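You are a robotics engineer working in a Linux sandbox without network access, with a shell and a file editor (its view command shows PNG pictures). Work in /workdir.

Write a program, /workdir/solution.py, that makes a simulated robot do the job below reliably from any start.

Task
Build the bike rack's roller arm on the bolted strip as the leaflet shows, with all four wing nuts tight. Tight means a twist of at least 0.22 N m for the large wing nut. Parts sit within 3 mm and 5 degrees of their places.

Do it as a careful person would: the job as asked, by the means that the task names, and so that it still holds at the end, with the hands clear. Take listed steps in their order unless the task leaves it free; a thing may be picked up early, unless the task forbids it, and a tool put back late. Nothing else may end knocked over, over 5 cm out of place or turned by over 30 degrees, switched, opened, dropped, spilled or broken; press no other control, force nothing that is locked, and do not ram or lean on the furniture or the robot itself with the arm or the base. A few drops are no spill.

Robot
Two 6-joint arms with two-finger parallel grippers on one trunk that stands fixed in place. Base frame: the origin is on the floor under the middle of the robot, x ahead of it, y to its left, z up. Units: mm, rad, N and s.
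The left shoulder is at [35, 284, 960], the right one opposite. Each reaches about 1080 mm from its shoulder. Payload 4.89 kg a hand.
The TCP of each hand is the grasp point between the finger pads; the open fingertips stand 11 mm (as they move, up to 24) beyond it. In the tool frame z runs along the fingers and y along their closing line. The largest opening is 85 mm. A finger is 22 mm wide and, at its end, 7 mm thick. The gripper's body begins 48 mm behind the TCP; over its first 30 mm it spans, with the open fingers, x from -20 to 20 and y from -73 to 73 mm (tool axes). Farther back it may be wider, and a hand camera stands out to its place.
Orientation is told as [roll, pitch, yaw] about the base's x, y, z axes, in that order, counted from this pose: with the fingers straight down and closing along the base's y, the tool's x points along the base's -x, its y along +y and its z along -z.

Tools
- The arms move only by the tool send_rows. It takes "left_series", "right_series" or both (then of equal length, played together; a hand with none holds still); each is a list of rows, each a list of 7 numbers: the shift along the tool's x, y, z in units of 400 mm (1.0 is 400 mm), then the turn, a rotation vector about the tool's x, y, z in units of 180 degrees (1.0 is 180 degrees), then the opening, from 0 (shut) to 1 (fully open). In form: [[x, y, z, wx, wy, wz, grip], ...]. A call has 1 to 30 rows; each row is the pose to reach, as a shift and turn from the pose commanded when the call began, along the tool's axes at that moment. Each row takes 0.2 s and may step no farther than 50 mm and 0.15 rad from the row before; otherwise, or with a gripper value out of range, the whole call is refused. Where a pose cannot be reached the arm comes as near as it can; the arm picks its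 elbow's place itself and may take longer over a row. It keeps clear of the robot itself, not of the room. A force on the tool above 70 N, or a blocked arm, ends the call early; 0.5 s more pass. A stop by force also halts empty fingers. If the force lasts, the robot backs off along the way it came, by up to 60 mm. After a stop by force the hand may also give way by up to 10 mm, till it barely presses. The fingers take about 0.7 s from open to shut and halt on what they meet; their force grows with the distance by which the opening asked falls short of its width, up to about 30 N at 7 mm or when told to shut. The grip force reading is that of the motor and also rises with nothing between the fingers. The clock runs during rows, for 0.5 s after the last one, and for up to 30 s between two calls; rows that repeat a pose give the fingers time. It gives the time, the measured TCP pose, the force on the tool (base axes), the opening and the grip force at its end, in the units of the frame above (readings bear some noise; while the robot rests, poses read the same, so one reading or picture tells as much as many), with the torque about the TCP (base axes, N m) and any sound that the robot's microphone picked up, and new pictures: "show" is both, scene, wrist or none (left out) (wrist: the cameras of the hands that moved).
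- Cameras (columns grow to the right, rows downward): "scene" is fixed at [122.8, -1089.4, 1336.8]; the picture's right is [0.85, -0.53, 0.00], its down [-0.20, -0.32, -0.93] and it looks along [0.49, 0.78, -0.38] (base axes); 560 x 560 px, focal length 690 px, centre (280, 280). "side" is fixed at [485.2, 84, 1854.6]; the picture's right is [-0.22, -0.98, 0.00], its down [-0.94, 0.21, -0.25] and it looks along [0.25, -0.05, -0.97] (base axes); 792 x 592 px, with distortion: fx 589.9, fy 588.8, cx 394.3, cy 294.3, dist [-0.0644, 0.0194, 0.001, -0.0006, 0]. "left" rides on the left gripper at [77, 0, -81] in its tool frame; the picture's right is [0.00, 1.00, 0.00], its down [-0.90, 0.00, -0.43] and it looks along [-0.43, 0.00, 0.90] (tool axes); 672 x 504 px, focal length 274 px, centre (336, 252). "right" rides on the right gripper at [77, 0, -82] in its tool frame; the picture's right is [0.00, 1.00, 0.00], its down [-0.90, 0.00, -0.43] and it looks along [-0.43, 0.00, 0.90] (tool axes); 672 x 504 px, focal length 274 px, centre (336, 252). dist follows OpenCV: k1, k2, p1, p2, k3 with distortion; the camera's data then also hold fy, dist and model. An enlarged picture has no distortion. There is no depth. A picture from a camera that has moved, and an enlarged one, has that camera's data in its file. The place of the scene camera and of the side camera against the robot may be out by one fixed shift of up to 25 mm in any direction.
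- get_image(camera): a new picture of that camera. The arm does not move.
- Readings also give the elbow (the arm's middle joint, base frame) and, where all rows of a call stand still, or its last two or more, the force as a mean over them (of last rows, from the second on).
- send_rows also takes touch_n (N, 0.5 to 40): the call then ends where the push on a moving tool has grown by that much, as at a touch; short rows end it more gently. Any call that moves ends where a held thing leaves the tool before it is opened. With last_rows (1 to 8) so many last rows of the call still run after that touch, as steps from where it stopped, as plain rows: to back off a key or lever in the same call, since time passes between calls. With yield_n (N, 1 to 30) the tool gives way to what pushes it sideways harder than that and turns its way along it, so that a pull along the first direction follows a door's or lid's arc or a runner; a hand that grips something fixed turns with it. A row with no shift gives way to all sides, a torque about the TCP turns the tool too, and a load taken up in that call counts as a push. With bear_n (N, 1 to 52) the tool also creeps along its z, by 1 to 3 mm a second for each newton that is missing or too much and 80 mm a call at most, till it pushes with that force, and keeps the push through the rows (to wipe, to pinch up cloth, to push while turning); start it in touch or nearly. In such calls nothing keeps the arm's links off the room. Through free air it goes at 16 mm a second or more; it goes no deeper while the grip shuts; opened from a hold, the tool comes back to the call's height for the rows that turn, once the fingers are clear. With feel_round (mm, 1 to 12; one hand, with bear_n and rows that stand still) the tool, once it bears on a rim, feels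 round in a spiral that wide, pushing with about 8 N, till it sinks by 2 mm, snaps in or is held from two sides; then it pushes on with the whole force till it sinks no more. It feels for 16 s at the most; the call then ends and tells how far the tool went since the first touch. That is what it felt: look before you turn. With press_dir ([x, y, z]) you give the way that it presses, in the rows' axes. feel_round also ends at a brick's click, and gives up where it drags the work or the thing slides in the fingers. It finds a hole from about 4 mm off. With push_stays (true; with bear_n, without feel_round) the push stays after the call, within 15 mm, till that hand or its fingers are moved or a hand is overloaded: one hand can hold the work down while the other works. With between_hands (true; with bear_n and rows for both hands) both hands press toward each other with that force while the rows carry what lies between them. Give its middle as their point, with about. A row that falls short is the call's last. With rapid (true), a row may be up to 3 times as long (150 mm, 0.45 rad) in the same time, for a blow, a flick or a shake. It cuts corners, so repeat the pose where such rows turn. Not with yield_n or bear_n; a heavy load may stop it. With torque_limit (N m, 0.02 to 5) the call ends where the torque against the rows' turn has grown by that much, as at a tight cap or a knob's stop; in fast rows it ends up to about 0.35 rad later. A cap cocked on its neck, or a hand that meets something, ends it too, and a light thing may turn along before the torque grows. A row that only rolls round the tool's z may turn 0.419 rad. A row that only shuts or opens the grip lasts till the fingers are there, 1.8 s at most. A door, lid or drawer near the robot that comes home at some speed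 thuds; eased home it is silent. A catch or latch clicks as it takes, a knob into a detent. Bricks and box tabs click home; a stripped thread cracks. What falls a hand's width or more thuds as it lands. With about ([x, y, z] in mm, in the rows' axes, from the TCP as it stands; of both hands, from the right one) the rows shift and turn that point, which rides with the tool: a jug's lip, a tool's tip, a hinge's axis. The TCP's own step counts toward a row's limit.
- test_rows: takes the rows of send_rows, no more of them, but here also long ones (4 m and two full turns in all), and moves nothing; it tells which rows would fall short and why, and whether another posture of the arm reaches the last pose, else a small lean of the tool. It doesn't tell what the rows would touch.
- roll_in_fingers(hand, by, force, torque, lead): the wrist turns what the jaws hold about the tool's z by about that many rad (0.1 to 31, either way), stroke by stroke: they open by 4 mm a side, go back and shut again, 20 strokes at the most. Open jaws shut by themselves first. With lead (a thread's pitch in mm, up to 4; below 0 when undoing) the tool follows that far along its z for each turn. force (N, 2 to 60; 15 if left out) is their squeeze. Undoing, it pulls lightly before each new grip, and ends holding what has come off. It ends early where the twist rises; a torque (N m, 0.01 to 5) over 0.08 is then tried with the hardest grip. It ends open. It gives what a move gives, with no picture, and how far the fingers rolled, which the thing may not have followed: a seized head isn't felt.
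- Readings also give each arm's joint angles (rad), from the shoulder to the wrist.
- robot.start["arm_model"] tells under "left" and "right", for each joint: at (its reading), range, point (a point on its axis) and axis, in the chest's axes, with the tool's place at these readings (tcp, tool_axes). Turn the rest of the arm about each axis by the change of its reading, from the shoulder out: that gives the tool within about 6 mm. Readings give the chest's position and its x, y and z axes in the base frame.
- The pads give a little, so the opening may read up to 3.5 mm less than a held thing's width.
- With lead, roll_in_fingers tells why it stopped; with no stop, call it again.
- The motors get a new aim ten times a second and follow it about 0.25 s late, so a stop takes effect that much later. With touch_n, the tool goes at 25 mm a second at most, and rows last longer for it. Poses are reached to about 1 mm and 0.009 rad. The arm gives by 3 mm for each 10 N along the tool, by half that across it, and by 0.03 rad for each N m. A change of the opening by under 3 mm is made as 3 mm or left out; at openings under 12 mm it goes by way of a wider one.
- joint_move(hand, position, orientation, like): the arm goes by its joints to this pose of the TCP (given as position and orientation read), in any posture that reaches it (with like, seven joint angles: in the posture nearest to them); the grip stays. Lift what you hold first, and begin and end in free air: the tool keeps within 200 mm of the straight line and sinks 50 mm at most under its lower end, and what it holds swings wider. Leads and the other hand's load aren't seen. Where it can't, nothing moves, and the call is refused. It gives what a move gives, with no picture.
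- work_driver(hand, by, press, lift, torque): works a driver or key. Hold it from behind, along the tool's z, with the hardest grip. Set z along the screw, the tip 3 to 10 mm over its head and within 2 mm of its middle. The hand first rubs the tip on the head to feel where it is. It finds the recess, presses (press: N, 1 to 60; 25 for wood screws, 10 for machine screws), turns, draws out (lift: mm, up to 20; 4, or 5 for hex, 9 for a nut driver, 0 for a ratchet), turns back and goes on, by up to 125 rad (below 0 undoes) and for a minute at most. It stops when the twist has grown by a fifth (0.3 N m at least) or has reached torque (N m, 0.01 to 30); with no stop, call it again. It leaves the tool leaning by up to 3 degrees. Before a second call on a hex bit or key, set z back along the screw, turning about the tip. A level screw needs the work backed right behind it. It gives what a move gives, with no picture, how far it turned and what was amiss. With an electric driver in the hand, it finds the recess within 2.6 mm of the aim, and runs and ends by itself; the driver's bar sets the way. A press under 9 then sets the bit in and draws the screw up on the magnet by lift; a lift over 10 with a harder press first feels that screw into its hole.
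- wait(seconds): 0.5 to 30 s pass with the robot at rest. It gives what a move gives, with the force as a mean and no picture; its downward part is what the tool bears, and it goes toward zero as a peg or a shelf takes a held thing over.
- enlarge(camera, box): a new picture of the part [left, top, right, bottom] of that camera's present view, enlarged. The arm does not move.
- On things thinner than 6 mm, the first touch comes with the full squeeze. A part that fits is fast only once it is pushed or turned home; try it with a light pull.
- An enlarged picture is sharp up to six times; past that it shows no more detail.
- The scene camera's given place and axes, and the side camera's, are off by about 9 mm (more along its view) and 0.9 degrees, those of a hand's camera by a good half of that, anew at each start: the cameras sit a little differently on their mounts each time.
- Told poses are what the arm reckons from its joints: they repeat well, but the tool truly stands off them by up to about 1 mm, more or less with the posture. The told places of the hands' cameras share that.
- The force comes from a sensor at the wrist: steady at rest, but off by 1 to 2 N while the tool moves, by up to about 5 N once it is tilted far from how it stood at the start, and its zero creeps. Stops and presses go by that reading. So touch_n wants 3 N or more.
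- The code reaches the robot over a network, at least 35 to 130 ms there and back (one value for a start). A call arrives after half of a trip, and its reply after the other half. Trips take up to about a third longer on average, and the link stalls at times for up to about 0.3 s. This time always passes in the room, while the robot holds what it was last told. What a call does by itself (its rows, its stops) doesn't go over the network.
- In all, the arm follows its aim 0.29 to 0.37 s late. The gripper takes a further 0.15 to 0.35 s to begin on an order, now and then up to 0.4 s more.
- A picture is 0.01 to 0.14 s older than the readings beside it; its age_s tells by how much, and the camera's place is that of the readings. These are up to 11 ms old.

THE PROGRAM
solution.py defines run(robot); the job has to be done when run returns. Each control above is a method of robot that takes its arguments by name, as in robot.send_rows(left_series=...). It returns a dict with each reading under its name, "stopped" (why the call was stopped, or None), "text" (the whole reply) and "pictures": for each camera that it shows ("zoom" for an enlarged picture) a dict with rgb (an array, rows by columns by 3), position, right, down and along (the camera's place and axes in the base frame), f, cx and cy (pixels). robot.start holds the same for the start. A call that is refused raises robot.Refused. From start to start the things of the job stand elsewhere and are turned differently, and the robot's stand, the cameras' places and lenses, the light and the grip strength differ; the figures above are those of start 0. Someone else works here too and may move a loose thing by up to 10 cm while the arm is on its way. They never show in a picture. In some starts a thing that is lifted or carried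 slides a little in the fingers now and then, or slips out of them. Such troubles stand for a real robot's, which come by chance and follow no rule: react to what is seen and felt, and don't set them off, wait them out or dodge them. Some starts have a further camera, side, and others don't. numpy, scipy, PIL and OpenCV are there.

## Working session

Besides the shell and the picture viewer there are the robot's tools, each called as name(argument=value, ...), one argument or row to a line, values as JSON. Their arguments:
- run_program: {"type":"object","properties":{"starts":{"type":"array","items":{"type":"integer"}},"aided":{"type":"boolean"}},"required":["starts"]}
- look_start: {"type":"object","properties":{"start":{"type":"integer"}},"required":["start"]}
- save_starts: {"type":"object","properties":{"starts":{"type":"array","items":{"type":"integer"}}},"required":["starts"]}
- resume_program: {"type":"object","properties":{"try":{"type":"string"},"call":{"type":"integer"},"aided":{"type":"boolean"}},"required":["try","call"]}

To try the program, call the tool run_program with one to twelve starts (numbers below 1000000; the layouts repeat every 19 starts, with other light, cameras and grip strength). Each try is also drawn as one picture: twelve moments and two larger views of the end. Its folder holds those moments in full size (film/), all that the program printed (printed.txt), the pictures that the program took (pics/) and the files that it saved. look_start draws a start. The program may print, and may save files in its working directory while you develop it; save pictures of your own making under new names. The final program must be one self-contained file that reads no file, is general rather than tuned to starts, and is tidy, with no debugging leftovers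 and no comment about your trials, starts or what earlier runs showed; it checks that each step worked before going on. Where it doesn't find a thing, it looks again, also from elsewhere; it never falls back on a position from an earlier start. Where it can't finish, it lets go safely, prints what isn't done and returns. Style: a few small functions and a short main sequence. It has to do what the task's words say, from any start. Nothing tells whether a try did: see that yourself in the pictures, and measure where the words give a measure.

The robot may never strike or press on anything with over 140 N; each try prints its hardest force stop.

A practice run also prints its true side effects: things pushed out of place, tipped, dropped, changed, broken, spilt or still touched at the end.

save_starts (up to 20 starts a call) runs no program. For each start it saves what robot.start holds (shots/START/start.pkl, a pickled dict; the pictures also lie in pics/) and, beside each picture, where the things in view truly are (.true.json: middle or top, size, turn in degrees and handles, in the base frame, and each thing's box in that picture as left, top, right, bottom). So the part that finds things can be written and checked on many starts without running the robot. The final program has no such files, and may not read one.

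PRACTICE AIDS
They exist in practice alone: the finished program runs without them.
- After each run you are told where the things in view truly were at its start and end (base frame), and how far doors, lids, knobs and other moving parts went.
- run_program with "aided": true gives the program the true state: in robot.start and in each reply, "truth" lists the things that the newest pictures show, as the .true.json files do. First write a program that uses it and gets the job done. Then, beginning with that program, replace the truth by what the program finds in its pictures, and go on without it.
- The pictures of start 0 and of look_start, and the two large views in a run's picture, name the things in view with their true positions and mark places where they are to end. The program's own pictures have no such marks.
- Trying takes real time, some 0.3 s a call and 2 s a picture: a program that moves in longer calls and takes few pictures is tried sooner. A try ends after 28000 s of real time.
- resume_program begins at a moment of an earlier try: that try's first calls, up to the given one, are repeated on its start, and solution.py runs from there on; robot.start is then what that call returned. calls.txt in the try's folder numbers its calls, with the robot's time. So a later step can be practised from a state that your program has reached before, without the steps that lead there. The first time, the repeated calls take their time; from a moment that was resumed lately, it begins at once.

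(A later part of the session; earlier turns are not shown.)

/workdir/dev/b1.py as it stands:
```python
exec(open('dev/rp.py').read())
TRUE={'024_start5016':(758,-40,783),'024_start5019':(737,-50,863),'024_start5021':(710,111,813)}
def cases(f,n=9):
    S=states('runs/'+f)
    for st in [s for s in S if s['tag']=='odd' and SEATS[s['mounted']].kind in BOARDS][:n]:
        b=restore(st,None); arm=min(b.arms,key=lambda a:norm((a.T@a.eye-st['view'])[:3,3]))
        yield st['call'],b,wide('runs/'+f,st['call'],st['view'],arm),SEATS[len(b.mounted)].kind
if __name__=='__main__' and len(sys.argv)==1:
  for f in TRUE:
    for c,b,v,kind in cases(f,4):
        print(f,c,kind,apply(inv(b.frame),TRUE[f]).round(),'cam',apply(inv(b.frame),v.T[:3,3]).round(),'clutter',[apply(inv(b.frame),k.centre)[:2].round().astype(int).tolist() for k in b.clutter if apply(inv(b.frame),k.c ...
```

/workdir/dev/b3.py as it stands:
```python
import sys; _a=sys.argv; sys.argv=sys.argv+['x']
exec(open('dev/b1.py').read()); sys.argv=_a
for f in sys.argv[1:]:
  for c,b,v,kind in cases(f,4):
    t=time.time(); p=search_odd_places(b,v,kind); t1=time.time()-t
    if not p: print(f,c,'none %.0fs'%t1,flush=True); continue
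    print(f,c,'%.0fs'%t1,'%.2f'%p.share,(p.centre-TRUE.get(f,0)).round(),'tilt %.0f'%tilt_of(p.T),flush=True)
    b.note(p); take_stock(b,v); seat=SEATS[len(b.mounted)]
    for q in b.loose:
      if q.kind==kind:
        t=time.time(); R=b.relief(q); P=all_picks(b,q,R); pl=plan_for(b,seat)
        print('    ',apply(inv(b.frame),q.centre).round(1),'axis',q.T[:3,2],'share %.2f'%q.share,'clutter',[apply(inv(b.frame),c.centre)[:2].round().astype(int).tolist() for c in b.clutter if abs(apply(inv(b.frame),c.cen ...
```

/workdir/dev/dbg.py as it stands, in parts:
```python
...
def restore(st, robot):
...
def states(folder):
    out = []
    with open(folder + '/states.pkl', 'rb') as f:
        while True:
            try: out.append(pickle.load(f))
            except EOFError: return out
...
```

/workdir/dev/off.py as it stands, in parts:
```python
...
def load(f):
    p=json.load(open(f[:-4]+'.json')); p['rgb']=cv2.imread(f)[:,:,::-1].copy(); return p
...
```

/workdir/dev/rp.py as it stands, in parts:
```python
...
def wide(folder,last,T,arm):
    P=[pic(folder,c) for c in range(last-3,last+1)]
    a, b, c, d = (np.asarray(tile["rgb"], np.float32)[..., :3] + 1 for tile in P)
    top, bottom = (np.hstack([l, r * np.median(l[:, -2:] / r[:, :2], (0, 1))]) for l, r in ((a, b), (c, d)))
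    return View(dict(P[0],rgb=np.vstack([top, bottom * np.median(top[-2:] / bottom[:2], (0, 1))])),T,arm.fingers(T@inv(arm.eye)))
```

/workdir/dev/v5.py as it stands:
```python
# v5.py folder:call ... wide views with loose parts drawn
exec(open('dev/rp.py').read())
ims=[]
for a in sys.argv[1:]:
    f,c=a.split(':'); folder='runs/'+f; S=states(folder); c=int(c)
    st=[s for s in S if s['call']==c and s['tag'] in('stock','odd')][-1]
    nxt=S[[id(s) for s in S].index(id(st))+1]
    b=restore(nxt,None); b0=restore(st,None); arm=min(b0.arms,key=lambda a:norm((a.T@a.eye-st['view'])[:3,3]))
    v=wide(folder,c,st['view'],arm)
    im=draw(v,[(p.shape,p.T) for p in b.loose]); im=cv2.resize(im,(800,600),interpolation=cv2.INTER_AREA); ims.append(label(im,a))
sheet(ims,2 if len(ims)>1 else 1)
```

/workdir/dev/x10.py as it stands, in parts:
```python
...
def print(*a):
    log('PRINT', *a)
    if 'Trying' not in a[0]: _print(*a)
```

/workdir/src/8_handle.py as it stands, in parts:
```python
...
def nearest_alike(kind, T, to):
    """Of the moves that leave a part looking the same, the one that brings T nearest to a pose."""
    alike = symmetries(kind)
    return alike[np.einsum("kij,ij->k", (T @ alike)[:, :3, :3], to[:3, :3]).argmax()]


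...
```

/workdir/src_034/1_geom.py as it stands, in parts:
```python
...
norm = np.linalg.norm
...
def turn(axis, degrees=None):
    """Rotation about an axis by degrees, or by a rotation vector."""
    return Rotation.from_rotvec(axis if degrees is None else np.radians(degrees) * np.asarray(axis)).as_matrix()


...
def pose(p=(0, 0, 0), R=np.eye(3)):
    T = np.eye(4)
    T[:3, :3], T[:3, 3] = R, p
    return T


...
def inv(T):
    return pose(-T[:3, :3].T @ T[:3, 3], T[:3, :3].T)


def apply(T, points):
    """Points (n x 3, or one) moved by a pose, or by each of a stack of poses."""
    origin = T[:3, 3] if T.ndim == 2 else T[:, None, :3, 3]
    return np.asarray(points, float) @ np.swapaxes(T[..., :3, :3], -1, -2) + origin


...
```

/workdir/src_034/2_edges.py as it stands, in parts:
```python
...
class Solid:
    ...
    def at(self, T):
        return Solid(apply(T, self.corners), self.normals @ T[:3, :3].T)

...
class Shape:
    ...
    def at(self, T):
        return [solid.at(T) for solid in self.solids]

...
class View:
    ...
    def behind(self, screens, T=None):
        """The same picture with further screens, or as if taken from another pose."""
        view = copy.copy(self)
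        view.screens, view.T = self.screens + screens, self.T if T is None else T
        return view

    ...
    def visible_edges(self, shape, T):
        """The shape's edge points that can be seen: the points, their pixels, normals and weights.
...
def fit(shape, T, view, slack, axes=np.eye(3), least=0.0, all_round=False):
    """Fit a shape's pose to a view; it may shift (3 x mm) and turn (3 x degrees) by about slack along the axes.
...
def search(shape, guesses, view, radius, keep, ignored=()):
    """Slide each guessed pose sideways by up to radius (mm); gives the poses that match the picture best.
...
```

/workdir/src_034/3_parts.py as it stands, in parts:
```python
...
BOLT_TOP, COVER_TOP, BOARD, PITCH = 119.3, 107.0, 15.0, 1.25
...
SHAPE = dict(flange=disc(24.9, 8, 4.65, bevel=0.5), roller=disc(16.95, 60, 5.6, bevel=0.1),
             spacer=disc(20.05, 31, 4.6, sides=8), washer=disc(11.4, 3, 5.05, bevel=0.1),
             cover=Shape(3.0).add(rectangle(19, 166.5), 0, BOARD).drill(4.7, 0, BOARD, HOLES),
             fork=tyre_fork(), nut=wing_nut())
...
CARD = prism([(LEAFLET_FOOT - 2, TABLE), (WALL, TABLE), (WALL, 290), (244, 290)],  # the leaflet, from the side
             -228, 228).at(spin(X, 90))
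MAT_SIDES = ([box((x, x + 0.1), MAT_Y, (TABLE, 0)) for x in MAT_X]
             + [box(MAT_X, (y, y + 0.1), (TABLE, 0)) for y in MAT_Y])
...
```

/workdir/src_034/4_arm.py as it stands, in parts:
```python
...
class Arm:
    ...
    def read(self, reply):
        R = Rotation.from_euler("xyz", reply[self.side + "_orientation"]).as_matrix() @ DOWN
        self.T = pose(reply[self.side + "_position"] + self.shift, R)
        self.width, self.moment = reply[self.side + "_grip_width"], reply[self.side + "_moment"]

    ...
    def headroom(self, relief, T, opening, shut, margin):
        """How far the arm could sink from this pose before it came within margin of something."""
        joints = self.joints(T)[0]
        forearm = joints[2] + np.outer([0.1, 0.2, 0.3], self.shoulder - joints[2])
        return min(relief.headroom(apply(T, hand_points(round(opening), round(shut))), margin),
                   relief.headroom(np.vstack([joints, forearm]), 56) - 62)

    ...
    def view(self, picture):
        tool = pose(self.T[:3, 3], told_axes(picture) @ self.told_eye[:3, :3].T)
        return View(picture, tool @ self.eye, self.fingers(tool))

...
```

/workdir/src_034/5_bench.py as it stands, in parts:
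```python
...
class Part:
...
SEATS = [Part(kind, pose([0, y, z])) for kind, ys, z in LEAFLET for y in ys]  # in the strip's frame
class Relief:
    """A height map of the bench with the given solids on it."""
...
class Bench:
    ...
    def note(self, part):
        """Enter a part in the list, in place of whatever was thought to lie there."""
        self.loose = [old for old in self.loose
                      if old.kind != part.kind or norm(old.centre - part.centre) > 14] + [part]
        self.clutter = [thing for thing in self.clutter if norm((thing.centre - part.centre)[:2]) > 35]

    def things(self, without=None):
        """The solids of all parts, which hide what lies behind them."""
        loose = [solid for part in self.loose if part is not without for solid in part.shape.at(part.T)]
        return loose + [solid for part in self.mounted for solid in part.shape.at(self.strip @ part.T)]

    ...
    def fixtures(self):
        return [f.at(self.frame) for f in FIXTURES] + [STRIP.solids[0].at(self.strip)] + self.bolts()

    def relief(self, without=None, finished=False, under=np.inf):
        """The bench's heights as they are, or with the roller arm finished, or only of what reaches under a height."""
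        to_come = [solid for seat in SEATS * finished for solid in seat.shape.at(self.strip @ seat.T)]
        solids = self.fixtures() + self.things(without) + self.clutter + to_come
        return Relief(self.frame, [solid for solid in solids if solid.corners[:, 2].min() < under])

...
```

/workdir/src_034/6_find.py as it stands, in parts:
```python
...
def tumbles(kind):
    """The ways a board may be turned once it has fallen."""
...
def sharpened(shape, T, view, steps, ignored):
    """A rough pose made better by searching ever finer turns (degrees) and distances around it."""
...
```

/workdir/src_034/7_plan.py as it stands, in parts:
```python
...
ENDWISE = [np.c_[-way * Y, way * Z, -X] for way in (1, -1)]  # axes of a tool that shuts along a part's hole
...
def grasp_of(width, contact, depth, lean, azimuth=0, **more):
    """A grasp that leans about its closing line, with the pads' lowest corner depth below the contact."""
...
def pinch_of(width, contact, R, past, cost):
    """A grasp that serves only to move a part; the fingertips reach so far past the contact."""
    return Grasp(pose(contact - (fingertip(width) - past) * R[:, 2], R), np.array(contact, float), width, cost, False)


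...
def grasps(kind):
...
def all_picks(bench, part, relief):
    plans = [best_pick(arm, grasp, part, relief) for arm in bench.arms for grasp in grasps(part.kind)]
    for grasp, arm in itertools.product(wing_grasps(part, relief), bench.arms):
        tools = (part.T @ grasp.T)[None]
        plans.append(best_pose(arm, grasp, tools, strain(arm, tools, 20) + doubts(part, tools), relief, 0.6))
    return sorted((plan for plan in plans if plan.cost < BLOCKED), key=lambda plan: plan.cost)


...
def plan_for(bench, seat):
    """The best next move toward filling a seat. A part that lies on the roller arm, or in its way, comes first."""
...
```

```bash
cd /workdir && cat > tmp/b2.py <<'EOF'
exec(open('dev/rp.py').read())
import sys,time
out=pickle.load(open('tmp/cov.pkl','rb'))
def cands(bench, view):
    shape, eye, known = SHAPE['cover'], view.T[:3, 3], bench.fixtures() + bench.things()
    ignored = known + [solid.at(bench.frame) for solid in MAT_SIDES + [CARD]]
    spots = apply(bench.frame, [(65, 0, z) for z in (20, 65, 110)])
    radius, steps = 100, (8, 9, 1.5)
    guesses = [pose(spot, bench.frame[:3, :3] @ R) @ pose(-shape.centre) for R in tumbles('cover') for spot in spots]
    clear = view.behind(bench.things())
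    for T in search(shape, guesses, view, radius, 24, ignored):
        T = sharpened(shape, T, clear, steps, ignored)
        T,s=fit(shape, T, clear, [3, 3, 8, 6, 6, 3], least=0.3, all_round=True)
        yield T,s,clear.visible_edges(shape,T)[3].sum()
for name in sys.argv[1:]:
    folder='runs/'+name; S=[s for s in states(folder) if s['tag']=='odd' and s['mounted']==11][:4]
    Tt=out[name][1]; sh=SHAPE['cover']
    for st in S:
        b=restore(st,None); arm=min(b.arms,key=lambda a:norm((a.T@a.eye-st['view'])[:3,3])); b.loose=[p for p in b.loose if p.kind!='cover']
        v=wide(folder,st['call'],st['view'],arm); t=time.time()
        C=sorted(cands(b,v),key=lambda e:-e[1]*min(1,e[2]/0.6))
        rel=Relief(b.frame,b.fixtures()+b.things())
        print(name,st['call'],'eye',apply(inv(b.frame),v.T[:3,3]).round(),'%.0fs'%(time.time()-t))
        last=[]
        for T,s,w in C:
            L=inv(b.frame)@T; c=apply(L,sh.centre)
            if any(norm(c-l)<3 for l in last): continue
            last.append(c)
            if len(last)>4: break
            P=apply(T,sh.points); low=b.relief(under=P[:,2].min()+10)
            err=norm(apply(T@nearest_alike('cover',T,Tt),sh.points)-apply(Tt,sh.points),axis=1).max()
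            print('   s %.2f w %.2f'%(s,w),c.round(),(L[:3,2]*np.sign(L[2,2])).round(2),'err %.0f'%err,'hr %.0f %.0f low %.0f %.0f'%(rel.headroom(P,-4),rel.headroom(P,6),low.headroom(P,-4),low.headroom(P,6)),flush=True)
EOF
export OMP_NUM_THREADS=1; (timeout 500 python3 tmp/b2.py 034_start7028 034_start7031 > tmp/b2a.txt 2>&1 &) ; timeout 500 python3 tmp/b2.py 034_start7034 034_start7502 > tmp/b2b.txt 2>&1; sleep 5; cat tmp/b2a.txt tmp/b2b.txt
```

```text
034_start7028 241 eye [-118.  -38.  464.] 19s
   s 0.54 w 0.90 [ 45. -32.  35.] [ 0.93 -0.02  0.37] err 94 hr -46 -46 low -46 -46
   s 0.50 w 0.83 [ 43. -31.  30.] [0.97 0.09 0.21] err 121 hr -75 -75 low -75 -75
   s 0.49 w 0.91 [ 49. -33.  27.] [ 0.93 -0.02  0.37] err 83 hr -51 -51 low -51 -51
   s 0.48 w 0.94 [45. -7. 38.] [ 0.93 -0.02  0.37] err 80 hr -28 -39 low -28 -28
034_start7028 246 eye [-248. -148.  464.] 17s
   s 0.45 w 0.58 [ 12.  32. 123.] [-0.48  0.5   0.72] err 224 hr 3 -27 low 30 -24
   s 0.44 w 0.56 [ 19.  44. 113.] [-0.51  0.4   0.76] err 199 hr -16 -28 low 28 -26
   s 0.48 w 0.47 [34. 69. 91.] [-0.55  0.18  0.81] err 154 hr -15 -30 low -3 -30
   s 0.35 w 0.56 [  8.  56. 116.] [-0.    0.17  0.98] err 169 hr -2 -28 low -2 -28
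034_start7028 251 eye [ -40. -105.  464.] 17s
   s 0.53 w 0.93 [ 44. -16.  21.] [ 0.99 -0.02  0.17] err 28 hr -11 -44 low -11 -11
   s 0.52 w 1.00 [ 53. -45.  18.] [ 0.98 -0.01  0.2 ] err 112 hr -85 -85 low -85 -85
   s 0.52 w 1.00 [ 60. -25.  -9.] [ 0.98 -0.02  0.22] err 71 hr -61 -61 low -61 -61
   s 0.52 w 1.00 [ 50. -15.  35.] [ 0.98 -0.02  0.22] err 102 hr -56 -56 low -56 -56
034_start7028 256 eye [-104. -243.  464.] 15s
   s 0.75 w 0.67 [ 19. -29. 111.] [ 0.94 -0.02  0.34] err 105 hr -2 -2 low -2 -2
   s 0.70 w 0.72 [ 21. -30. 106.] [ 0.94 -0.02  0.34] err 120 hr 1 -26 low 17 -15
   s 0.58 w 0.77 [ 63. -12. -11.] [ 0.94 -0.02  0.33] err 83 hr -70 -70 low -70 -70
   s 0.56 w 0.73 [ 48. -19.  31.] [ 0.94 -0.02  0.34] err 39 hr -6 -29 low -51 -51
034_start7031 231 eye [-34. -41. 458.] 16s
   s 0.88 w 0.99 [ 45. -44.  19.] [1.   0.04 0.04] err 2 hr -1 -1 low -1 -46
   s 0.73 w 1.00 [ 38. -19.  64.] [0.98 0.04 0.2 ] err 135 hr -31 -31 low -31 -31
   s 0.63 w 1.00 [ 57. -84. -18.] [0.98 0.04 0.19] err 102 hr -90 -90 low -90 -90
   s 0.63 w 1.00 [ 48. -45.  15.] [0.99 0.04 0.17] err 11 hr -8 -8 low -46 -53
034_start7034 212 eye [-128.   39.  465.] 17s
   s 0.54 w 0.95 [113.  11.  22.] [ 0.95 -0.05  0.31] err 92 hr -42 -64 low -42 -64
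   s 0.49 w 1.00 [77. 25. 64.] [0.88 0.   0.47] err 179 hr -21 -21 low -21 -21
   s 0.46 w 1.00 [84. 22. 52.] [0.88 0.   0.47] err 139 hr -12 -12 low -12 -12
   s 0.45 w 1.00 [105.  -4.  14.] [0.87 0.   0.49] err 48 hr -19 -19 low -52 -52
034_start7034 218 eye [ -75. -135.  460.] 15s
   s 0.68 w 1.00 [99. -0. 67.] [ 0.92 -0.    0.39] err 142 hr -5 -5 low -5 -5
   s 0.58 w 1.00 [110.  73.   2.] [ 0.92 -0.    0.39] err 137 hr -83 -105 low -83 -105
   s 0.56 w 1.00 [120.  -2.   8.] [0.97 0.   0.25] err 30 hr -26 -27 low -16 -16
   s 0.56 w 1.00 [106.   0.  42.] [ 0.96 -0.    0.26] err 60 hr 9 9 low -19 -21
034_start7034 224 eye [-78. 142. 467.] 15s
   s 0.65 w 1.00 [129.   7.  -7.] [0.92 0.   0.39] err 108 hr -131 -153 low -131 -153
   s 0.62 w 1.00 [84. -0. 62.] [0.92 0.   0.39] err 131 hr -5 -5 low -5 -5
   s 0.60 w 1.00 [74.  2. 88.] [0.92 0.   0.39] err 174 hr 6 6 low 6 6
   s 0.57 w 1.00 [107.   6.  46.] [0.92 0.   0.39] err 127 hr -32 -48 low -32 -48
034_start7034 230 eye [-104. -243.  459.] 12s
   s 0.66 w 0.74 [111.  76.   1.] [ 0.9  -0.    0.44] err 123 hr -59 -83 low -59 -83
   s 0.64 w 0.56 [115. 100.  -7.] [ 0.9  -0.    0.44] err 138 hr -59 -74 low -59 -74
   s 0.53 w 0.59 [97. 82. 23.] [0.82 0.01 0.57] err 117 hr -10 -11 low -40 -50
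   s 0.65 w 0.48 [99. 89. 25.] [ 0.9  -0.    0.44] err 138 hr -55 -64 low -55 -64
034_start7502 337 eye [-71. -51. 467.] 15s
   s 0.93 w 0.97 [ 61. -49.  15.] [-0.49 -0.03  0.87] err 9 hr -1 -4 low -35 -41
   s 0.61 w 1.00 [ 73. -53.  14.] [0.92 0.06 0.38] err 46 hr -24 -24 low -24 -24
   s 0.55 w 1.00 [ 94. -71.  -2.] [0.95 0.07 0.31] err 101 hr -71 -71 low -71 -71
   s 0.54 w 0.92 [ 58. -49.  13.] [-0.04 -0.    1.  ] err 10 hr -6 -6 low -39 -40
034_start7502 342 eye [ -52. -116.  468.] 17s
   s 0.92 w 0.97 [ 61. -49.  15.] [-0.48 -0.05  0.87] err 8 hr -3 -3 low -3 -3
   s 0.61 w 1.00 [ 75. -54.   7.] [0.93 0.05 0.37] err 59 hr -37 -37 low -37 -37
   s 0.57 w 0.94 [ 58. -49.  14.] [ 0.02 -0.    1.  ] err 10 hr -6 -8 low -6 -8
   s 0.57 w 1.00 [ 61. -37.  51.] [0.93 0.09 0.36] err 123 hr -23 -25 low -22 -22
034_start7502 357 eye [-65. -64. 468.] 17s
   s 0.93 w 0.97 [ 61. -49.  15.] [-0.48 -0.04  0.87] err 8 hr -1 -4 low -1 -4
   s 0.66 w 1.00 [ 75. -51.  12.] [0.95 0.07 0.31] err 42 hr -23 -24 low -19 -19
   s 0.53 w 1.00 [ 97. -62.  -7.] [0.97 0.04 0.23] err 130 hr -96 -96 low -84 -84
   s 0.53 w 0.97 [ 60. -55.  19.] [-0.37 -0.15  0.92] err 25 hr -15 -15 low -15 -15
034_start7502 362 eye [ -52. -116.  468.] 17s
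   s 0.93 w 0.97 [ 61. -50.  15.] [-0.48 -0.05  0.87] err 7 hr -3 -5 low -3 -5
   s 0.66 w 1.00 [ 76. -57.  10.] [0.95 0.07 0.29] err 67 hr -45 -45 low -45 -45
   s 0.62 w 1.00 [ 75. -54.   7.] [0.93 0.05 0.37] err 58 hr -37 -37 low -37 -37
   s 0.59 w 0.94 [ 57. -49.  14.] [ 0.03 -0.    1.  ] err 10 hr -6 -7 low -6 -7
```

```bash
cd /workdir && python3 - <<'EOF'
s=open('tmp/b2.py').read()
a=s.index("    guesses = [pose(spot"); b=s.index("for name in sys.argv")
s=s[:a]+'''    clear = view.behind(bench.things())
    for c in range(0,180,15):
      guesses = [pose(spot, bench.frame[:3, :3] @ turn(Z, a) @ turn(X, b) @ turn(Y, c)) @ pose(-shape.centre) for a in range(-24, 25, 3) for b in (-16, 0, 16) for spot in spots]
      for T in search(shape, guesses, view, radius, 2, ignored):
        T = sharpened(shape, T, clear, steps, ignored)
        T,s=fit(shape, T, clear, [3, 3, 8, 6, 6, 3], least=0.3, all_round=True)
        yield T,s,clear.visible_edges(shape,T)[3].sum()
'''+s[b:]
open('tmp/b3.py','w').write(s)
EOF
export OMP_NUM_THREADS=1; (timeout 500 python3 tmp/b3.py 034_start7028 034_start7031 > tmp/b2a.txt 2>&1 &) ; timeout 500 python3 tmp/b3.py 034_start7034 > tmp/b2b.txt 2>&1; sleep 25; cat tmp/b2a.txt tmp/b2b.txt
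```

```text
034_start7028 241 eye [-118.  -38.  464.] 22s
   s 0.91 w 0.66 [ 44. -18.  19.] [ 0.65 -0.01  0.76] err 0 hr -66 -67 low -44 -44
   s 0.54 w 0.90 [ 45. -32.  35.] [ 0.93 -0.02  0.37] err 94 hr -46 -46 low -46 -46
   s 0.52 w 0.59 [ 40. -18.  21.] [ 0.52 -0.01  0.86] err 7 hr -67 -70 low -41 -41
   s 0.50 w 0.69 [ 46. -26.  15.] [-1.   -0.07  0.01] err 53 hr -41 -60 low -41 -41
034_start7028 246 eye [-248. -148.  464.] 18s
   s 0.45 w 0.58 [ 12.  32. 123.] [-0.48  0.5   0.72] err 224 hr 3 -27 low 30 -24
   s 0.44 w 0.56 [ 19.  44. 113.] [-0.51  0.4   0.76] err 199 hr -16 -28 low 28 -26
   s 0.48 w 0.47 [34. 69. 91.] [-0.55  0.18  0.81] err 154 hr -15 -30 low -3 -30
   s 0.34 w 0.62 [ -2.  32. 131.] [-0.06  0.28  0.96] err 198 hr -12 -31 low -12 -31
034_start7028 251 eye [ -40. -105.  464.] 19s
   s 0.89 w 0.80 [ 44. -18.  18.] [ 0.65 -0.02  0.76] err 1 hr -67 -67 low -45 -45
   s 0.52 w 1.00 [ 53. -45.  18.] [ 0.98 -0.01  0.2 ] err 112 hr -85 -85 low -85 -85
   s 0.51 w 0.97 [ 53. -24.  -7.] [-0.99 -0.03  0.12] err 65 hr -53 -53 low -53 -53
   s 0.51 w 0.91 [ 43. -16.  29.] [-0.96  0.12  0.25] err 58 hr -54 -57 low -23 -23
034_start7028 256 eye [-104. -243.  464.] 16s
   s 0.92 w 0.55 [ 44. -17.  17.] [ 0.65 -0.02  0.76] err 4 hr -69 -70 low -48 -48
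   s 0.78 w 0.53 [ 38. -20.  36.] [ 0.66 -0.02  0.75] err 21 hr -49 -55 low -29 -41
   s 0.75 w 0.55 [ 45. -16.  14.] [ 0.64 -0.03  0.77] err 10 hr -9 -75 low -54 -54
   s 0.61 w 0.63 [ 27. -25.  87.] [ 0.96 -0.02  0.27] err 82 hr -23 -28 low 10 -26
034_start7034 212 eye [-128.   39.  465.] 17s
   s 0.54 w 0.95 [113.  11.  22.] [ 0.95 -0.05  0.31] err 92 hr -42 -64 low -42 -64
   s 0.46 w 1.00 [90. -7. 41.] [0.88 0.   0.47] err 94 hr -7 -9 low -52 -52
   s 0.46 w 0.86 [128.  -2.  25.] [-0.48 -0.03  0.88] err 15 hr -5 -14 low -40 -40
   s 0.44 w 1.00 [102.  -6.  18.] [0.88 0.   0.47] err 85 hr -43 -43 low -43 -43
034_start7034 218 eye [ -75. -135.  460.] 16s
   s 0.64 w 1.00 [130.  -2.  19.] [ 0.34 -0.    0.94] err 26 hr 6 -16 low -35 -37
   s 0.56 w 1.00 [120.  -2.   8.] [0.97 0.   0.25] err 30 hr -26 -27 low -16 -16
   s 0.56 w 1.00 [126.  -4.  -5.] [ 0.97 -0.01  0.25] err 51 hr -41 -42 low -32 -33
   s 0.52 w 1.00 [106. -18.   5.] [ 0.86 -0.    0.5 ] err 50 hr -28 -28 low -17 -17
034_start7034 224 eye [-78. 142. 467.] 16s
   s 0.65 w 1.00 [129.   7.  -7.] [0.92 0.   0.39] err 108 hr -131 -153 low -131 -153
   s 0.62 w 1.00 [84. -0. 62.] [0.92 0.   0.39] err 131 hr -5 -5 low -5 -5
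   s 0.55 w 1.00 [143.   0.  -9.] [-0.39 -0.01  0.92] err 40 hr -59 -81 low -59 -81
   s 0.54 w 1.00 [122.  -1.   5.] [ 0.97 -0.01  0.25] err 40 hr -31 -31 low -21 -21
034_start7034 230 eye [-104. -243.  459.] 13s
   s 0.66 w 0.74 [111.  76.   1.] [ 0.9  -0.    0.44] err 123 hr -59 -83 low -59 -83
   s 0.57 w 0.54 [109.  95.   7.] [ 0.7  -0.08  0.71] err 131 hr -42 -51 low -42 -51
   s 0.60 w 0.51 [112.  89.  25.] [0.96 0.04 0.28] err 120 hr -35 -46 low -35 -46
   s 0.49 w 0.57 [112.  89.  21.] [ 0.89 -0.    0.45] err 105 hr -12 -14 low -44 -44
```

```bash
cd /workdir && cat > tmp/b4.py <<'EOF'
exec(open('dev/rp.py').read())
import sys,time
out=pickle.load(open('tmp/cov.pkl','rb'))
old=board_grasps
def board_grasps(kind):
    width, x, ys = dict(fork=(40.3, -1.3, [0]), cover=(38, 0, [0, 25, 50]))[kind]
    rims = dict(fork=[(11, 0, 0), (-10, 58, 90), (-77, 45, 180)], cover=[(11, y, 0) for y in range(0,120,15)])[kind]
    return ([grasp_of(width, (x, y, 7.5), depth, lean, azimuth, cost=cost + 1.2 * y)
             for y in ys for depth, cost in ((12, 0), (6, 30))
             for lean in (0, -8, 8, -16, 16, -24, 24, -32, 32, -42, 42) for azimuth in (90, -90)]
            + [pinch_of(BOARD, (*rim, 7.5), turn(Z, azimuth + lean) @ R, 8, 20 + 0.4 * abs(rim[1]))
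               for *rim, azimuth in rims for lean in (0, -25, 25, -50, 50) for R in ENDWISE])
new=board_grasps
for name,(s,T,st) in out.items():
  for board_grasps in (old,new):
    grasps.cache_clear()
    b=restore(st,None); b.loose=[p for p in b.loose if p.kind!='cover']; p=Part('cover',T,s); b.note(p); b.clutter=[]
    t=time.time(); plan=plan_for(b,SEATS[11]); L=inv(b.frame)@T
    print(name,'share %.2f'%s,apply(L,p.shape.centre).round(),(L[:3,2]*np.sign(L[2,2])).round(2),'cost %.0f'%plan.cost,'%.0fs'%(time.time()-t), plan.grasp and (plan.grasp.contact,plan.grasp.width,(inv(b.frame)@plan.tool)[:3,2].round(2),plan.goals is not None),len(all_picks(b,p,b.relief(p))),flush=True)
EOF
export OMP_NUM_THREADS=1; timeout 500 python3 tmp/b4.py
```

```text
034_start7028 share 0.92 [ 44. -18.  18.] [ 0.65 -0.02  0.76] cost inf 2s None 0
034_start7028 share 0.92 [ 44. -18.  18.] [ 0.65 -0.02  0.76] cost inf 3s None 0
034_start7034 share 0.80 [124.  -9.  16.] [-0.62 -0.02  0.79] cost 309 5s (array([ 0. , 50. ,  7.5]), 38, array([ 0.39,  0.29, -0.87]), False) 8
034_start7034 share 0.80 [124.  -9.  16.] [-0.62 -0.02  0.79] cost 309 5s (array([ 0. , 50. ,  7.5]), 38, array([ 0.39,  0.29, -0.87]), False) 8
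034_start7031 share 0.80 [ 44. -44.  19.] [1.   0.04 0.  ] cost 639 4s (array([11. , 70. ,  7.5]), 15.0, array([ 0.02, -0.42, -0.91]), True) 2
034_start7031 share 0.80 [ 44. -44.  19.] [1.   0.04 0.  ] cost 455 5s (array([11. , 45. ,  7.5]), 15.0, array([ 0.,  0., -1.]), True) 4
034_start7502 share 0.45 [ 60. -49.  15.] [-0.23 -0.03  0.97] cost 284 6s (array([ 0. , 25. ,  7.5]), 38, array([ 0.22,  0.17, -0.96]), False) 2
034_start7502 share 0.45 [ 60. -49.  15.] [-0.23 -0.03  0.97] cost 284 6s (array([ 0. , 25. ,  7.5]), 38, array([ 0.22,  0.17, -0.96]), False) 2
```

```bash
cd /workdir && grep -h -i "locate.*cover\|cover.*locate" runs/028_*/log.txt | head -40; echo; grep -n -i "cover" runs/034_start7034/log.txt | tail -30 | cut -c1-260; sed -n 1,200p dev/dbg.py | grep -n "def dump\|wrap(" 
```

```text
 200  462.9   locate cover 26 0.72 d[-1.  -0.5  1.8] a[-0.7  1.5 -0.3] at [100.    0.6  19.4] r-0 e90
 194  429.8   locate cover 26 0.97 d[-1.3 -0.6  2. ] a[-0.6  1.  -0.3] at [99.9  0.3 19.4] r0 e90
 210  441.1   locate cover 26 0.97 d[-1.1 -1.9  1.7] a[-0.9  0.9 -0.4] at [100.2  -0.9  18.9] r0 e90
 200  429.6   locate cover 26 0.96 d[-0.3 -0.2  1.3] a[-0.6  1.  -0.3] at [100.9   0.7  18.8] r0 e90
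 200  463.7   locate cover 26 0.89 d[-0.4  0.   1.5] a[0.4 0.4 0.1] at [100.5  -0.5  19.1] r-0 e90
 218  494.0   locate cover 26 0.97 d[-1.3 -1.6  1.9] a[-0.8  1.1 -0.5] at [99.9 -0.4 19.4] r-0 e90
 201  459.4   locate cover 26 0.97 d[-0.7 -0.6  1.3] a[-0.4  0.1 -0.2] at [100.4   0.2  18.8] r0 e90
 202  474.8   locate cover 26 0.97 d[-0.7  0.   1.7] a[0.4 0.7 0.2] at [100.2  -0.6  19.5] r-0 e90
 201  466.3   locate cover 26 0.97 d[-1.1 -1.   1.8] a[-0.8  0.7 -0.4] at [100.1  -0.   19.2] r0 e90
 205  450.7   locate cover 26 0.96 d[-1.5 -0.7  2.4] a[-0.8  1.1 -0.4] at [99.7  0.1 19.5] r0 e90
 229  519.5   locate cover 26 0.92 d[0.5 0.5 0.3] a[ 0.3 -0.5  0.3] at [100.2  -0.3  19.3] r-0 e90
 208  466.3   locate cover 26 0.97 d[-1.1 -1.4  1.9] a[-0.8  0.8 -0.3] at [100.1  -0.5  19.4] r-0 e90

187: 281  918.0 stock 2.8s lacks ['cover'] clutter 16 wa0.90 wa0.89 wa0.90 wa0.96 nu0.70 nu0.71 nu0.82 nu0.77
188: 281  918.0 odd 36.3s cover
189: 287  958.2 stock 1.1s lacks ['cover'] clutter 17 wa0.90 wa0.89 wa0.90 wa0.96 nu0.70 nu0.71 nu0.82 nu0.77
190: 287  958.2 odd 8.9s cover
191: 293  977.9 stock 6.3s lacks ['cover'] clutter 11 wa0.90 wa0.89 wa0.90 wa0.96 nu0.70 nu0.71 nu0.82 nu0.77
192: 293  977.9 odd 20.4s cover
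193: 299 1013.9 stock 1.4s lacks ['cover'] clutter 11 wa0.90 wa0.89 wa0.90 wa0.96 nu0.70 nu0.71 nu0.82 nu0.77
194: 299 1013.9 odd 27.8s cover
195: 305 1052.2 stock 2.1s lacks ['cover'] clutter 14 wa0.90 wa0.89 wa0.90 wa0.96 nu0.70 nu0.71 nu0.83 nu0.77
196: 305 1052.2 odd 28.6s cover
197: 305 1052.2 PRINT Trying again: no cover can be taken.
198: 311 1091.4 stock 1.9s lacks ['cover'] clutter 14 wa0.90 wa0.89 wa0.90 wa0.96 nu0.70 nu0.71 nu0.83 nu0.77
199: 311 1091.4 odd 25.7s cover
200: 317 1128.5 stock 7.8s lacks ['cover'] clutter 15 wa0.90 wa0.89 wa0.90 wa0.96 nu0.70 nu0.71 nu0.83 nu0.77
201: 317 1128.5 odd 36.6s cover
202: 323 1168.6 stock 1.5s lacks ['cover'] clutter 13 wa0.90 wa0.89 wa0.90 wa0.96 nu0.70 nu0.71 nu0.83 nu0.77
203: 323 1168.6 odd 31.1s cover
204: 329 1209.4 stock 2.9s lacks ['cover'] clutter 14 wa0.90 wa0.89 wa0.90 wa0.96 nu0.70 nu0.71 nu0.83 nu0.77
205: 329 1209.4 odd 37.8s cover
206: 335 1249.6 stock 1.2s lacks ['cover'] clutter 15 wa0.90 wa0.89 wa0.90 wa0.96 nu0.70 nu0.71 nu0.83 nu0.77
207: 335 1249.6 odd 9.2s cover
208: 341 1269.6 stock 6.2s lacks ['cover'] clutter 11 wa0.90 wa0.89 wa0.90 wa0.96 nu0.70 nu0.71 nu0.83 nu0.77
209: 341 1269.6 odd 21.5s cover
210: 347 1306.6 stock 3.7s lacks ['cover'] clutter 12 wa0.90 wa0.89 wa0.90 wa0.96 nu0.70 nu0.71 nu0.83 nu0.77
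211: 347 1306.6 odd 36.3s cover
212: 353 1345.6 stock 1.5s lacks ['cover'] clutter 14 wa0.90 wa0.89 wa0.90 wa0.96 nu0.70 nu0.71 nu0.83 nu0.77
213: 353 1345.6 odd 33.4s cover
214: 353 1345.6 PRINT Trying again: no cover can be taken.
215: 353 1345.6 PRINT FAILED no cover could be put on
216: 353 1345.6 PRINT Not done: no cover could be put on. Still to do: cover, washer, washer, washer, washer, nut, nut, nut, nut.
40:def dump(tag, b, **more):
42:def wrap(name):
59:@wrap('best_fit')
62:@wrap('fit')
76:@wrap('take_stock')
80:@wrap('search_odd_places')
84:@wrap('locate')
91:@wrap('check_hold')
96:@wrap('find_bolts')
101:@wrap('seen_on_bolt')
105:@wrap('pick')
114:@wrap('shove')
117:@wrap('fell_into_place')
122:@wrap('inward')
127:@wrap('set_down')
130:@wrap('fill')
150:@wrap('roll')
153:@wrap('tighten')
156:@wrap('try_nut')
159:@wrap('start_thread')
```

```bash
cd /workdir && sed -e 's/for solid in MAT_SIDES + \[CARD\]\]/for solid in MAT_SIDES[:0]]/' -e 's/(65, 0, z)/(70, 0, z)/' tmp/b3.py > tmp/b5.py && sed -e 's/ignored = known + .*/ignored = bench.things()/' -e 's/(65, 0, z)/(70, 0, z)/' tmp/b3.py > tmp/b6.py; export OMP_NUM_THREADS=1; (timeout 500 python3 tmp/b5.py 034_start7034 > tmp/b2a.txt 2>&1 &) ; timeout 500 python3 tmp/b6.py 034_start7034 > tmp/b2b.txt 2>&1; sleep 5; cat tmp/b2a.txt tmp/b2b.txt; timeout 100 python3 dev/v5.py 034_start7034:218
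```

```text
034_start7034 212 eye [-128.   39.  465.] 17s
   s 0.66 w 0.90 [133.  -1.  20.] [-0.16 -0.02  0.99] err 18 hr -8 -30 low -38 -38
   s 0.62 w 0.92 [130.  -1.  17.] [0.34 0.   0.94] err 27 hr 5 -17 low -36 -39
   s 0.55 w 1.00 [111.  22.  18.] [ 0.89 -0.    0.45] err 119 hr -89 -111 low -89 -111
   s 0.54 w 0.93 [118.  12.  28.] [ 0.96 -0.08  0.27] err 100 hr -63 -85 low -63 -85
034_start7034 218 eye [ -75. -135.  460.] 15s
   s 0.66 w 1.00 [117.  -2.  24.] [ 0.92 -0.    0.39] err 52 hr -17 -17 low -30 -31
   s 0.64 w 1.00 [139.  -4.   0.] [ 0.29 -0.01  0.96] err 42 hr -41 -63 low -41 -63
   s 0.63 w 1.00 [130.  -2.  19.] [ 0.34 -0.    0.94] err 26 hr 6 -16 low -35 -37
   s 0.54 w 1.00 [135.  -4.   7.] [-0.95  0.    0.32] err 30 hr -21 -21 low -12 -14
034_start7034 224 eye [-78. 142. 467.] 15s
   s 0.71 w 1.00 [143.  -0.  -7.] [ 0.29 -0.01  0.96] err 50 hr -60 -82 low -60 -82
   s 0.67 w 1.00 [133.  -1.  17.] [0.24 0.01 0.97] err 29 hr -8 -30 low -37 -40
   s 0.66 w 1.00 [122.  -1.  12.] [0.92 0.   0.39] err 30 hr -21 -22 low -10 -10
   s 0.65 w 1.00 [106.  -3.  48.] [0.92 0.   0.39] err 95 hr -8 -8 low -8 -8
034_start7034 230 eye [-104. -243.  459.] 14s
   s 0.73 w 0.69 [ 83. -16. 102.] [ 0.49 -0.01  0.87] err 119 hr 73 73 low 73 51
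   s 0.61 w 0.71 [ 82. -52. 124.] [ 0.04 -0.11  0.99] err 153 hr 81 81 low 57 55
   s 0.60 w 0.58 [114.  90.  16.] [ 0.9  -0.    0.43] err 107 hr -17 -17 low -51 -51
   s 0.54 w 0.73 [126.  -4.  28.] [ 0.31 -0.3   0.9 ] err 94 hr -119 -141 low -119 -141
034_start7034 212 eye [-128.   39.  465.] 17s
   s 0.66 w 0.90 [133.  -1.  20.] [-0.16 -0.02  0.99] err 18 hr -8 -30 low -38 -38
   s 0.62 w 0.92 [130.  -1.  17.] [0.34 0.   0.94] err 27 hr 5 -17 low -36 -39
   s 0.54 w 0.93 [118.  12.  28.] [ 0.96 -0.08  0.27] err 100 hr -63 -85 low -63 -85
   s 0.52 w 1.00 [112.  10.  17.] [0.89 0.   0.46] err 90 hr -42 -64 low -42 -64
034_start7034 218 eye [ -75. -135.  460.] 16s
   s 0.66 w 1.00 [117.  -2.  24.] [ 0.92 -0.    0.39] err 52 hr -17 -17 low -30 -31
   s 0.63 w 1.00 [130.  -2.  19.] [ 0.34 -0.    0.94] err 26 hr 6 -16 low -35 -37
   s 0.58 w 0.84 [ 82.  -7. 106.] [ 0.92 -0.    0.39] err 184 hr 24 24 low -7 -21
   s 0.52 w 1.00 [136.  -5.   9.] [-0.12  0.2   0.97] err 60 hr -87 -109 low -87 -109
034_start7034 224 eye [-78. 142. 467.] 16s
   s 0.67 w 1.00 [133.  -1.  17.] [0.24 0.01 0.97] err 29 hr -8 -30 low -37 -40
   s 0.66 w 1.00 [122.  -1.  12.] [0.92 0.   0.39] err 30 hr -21 -22 low -10 -10
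   s 0.65 w 1.00 [128.  -1.  -2.] [0.92 0.   0.39] err 63 hr -45 -67 low -45 -67
   s 0.64 w 1.00 [97. -5. 87.] [ 0.47 -0.    0.88] err 101 hr 59 59 low 27 27
034_start7034 230 eye [-104. -243.  459.] 13s
   s 0.75 w 0.81 [113.   2.  18.] [ 0.89 -0.    0.46] err 39 hr -17 -17 low -52 -52
   s 0.67 w 0.85 [130.  -2.  18.] [ 0.34 -0.    0.94] err 26 hr 6 -16 low -36 -38
   s 0.65 w 0.84 [133.   0.  14.] [ 0.33 -0.02  0.94] err 31 hr -19 -41 low -44 -46
   s 0.60 w 0.62 [112.  74.  20.] [0.9  0.   0.43] err 92 hr -20 -20 low -42 -42
```

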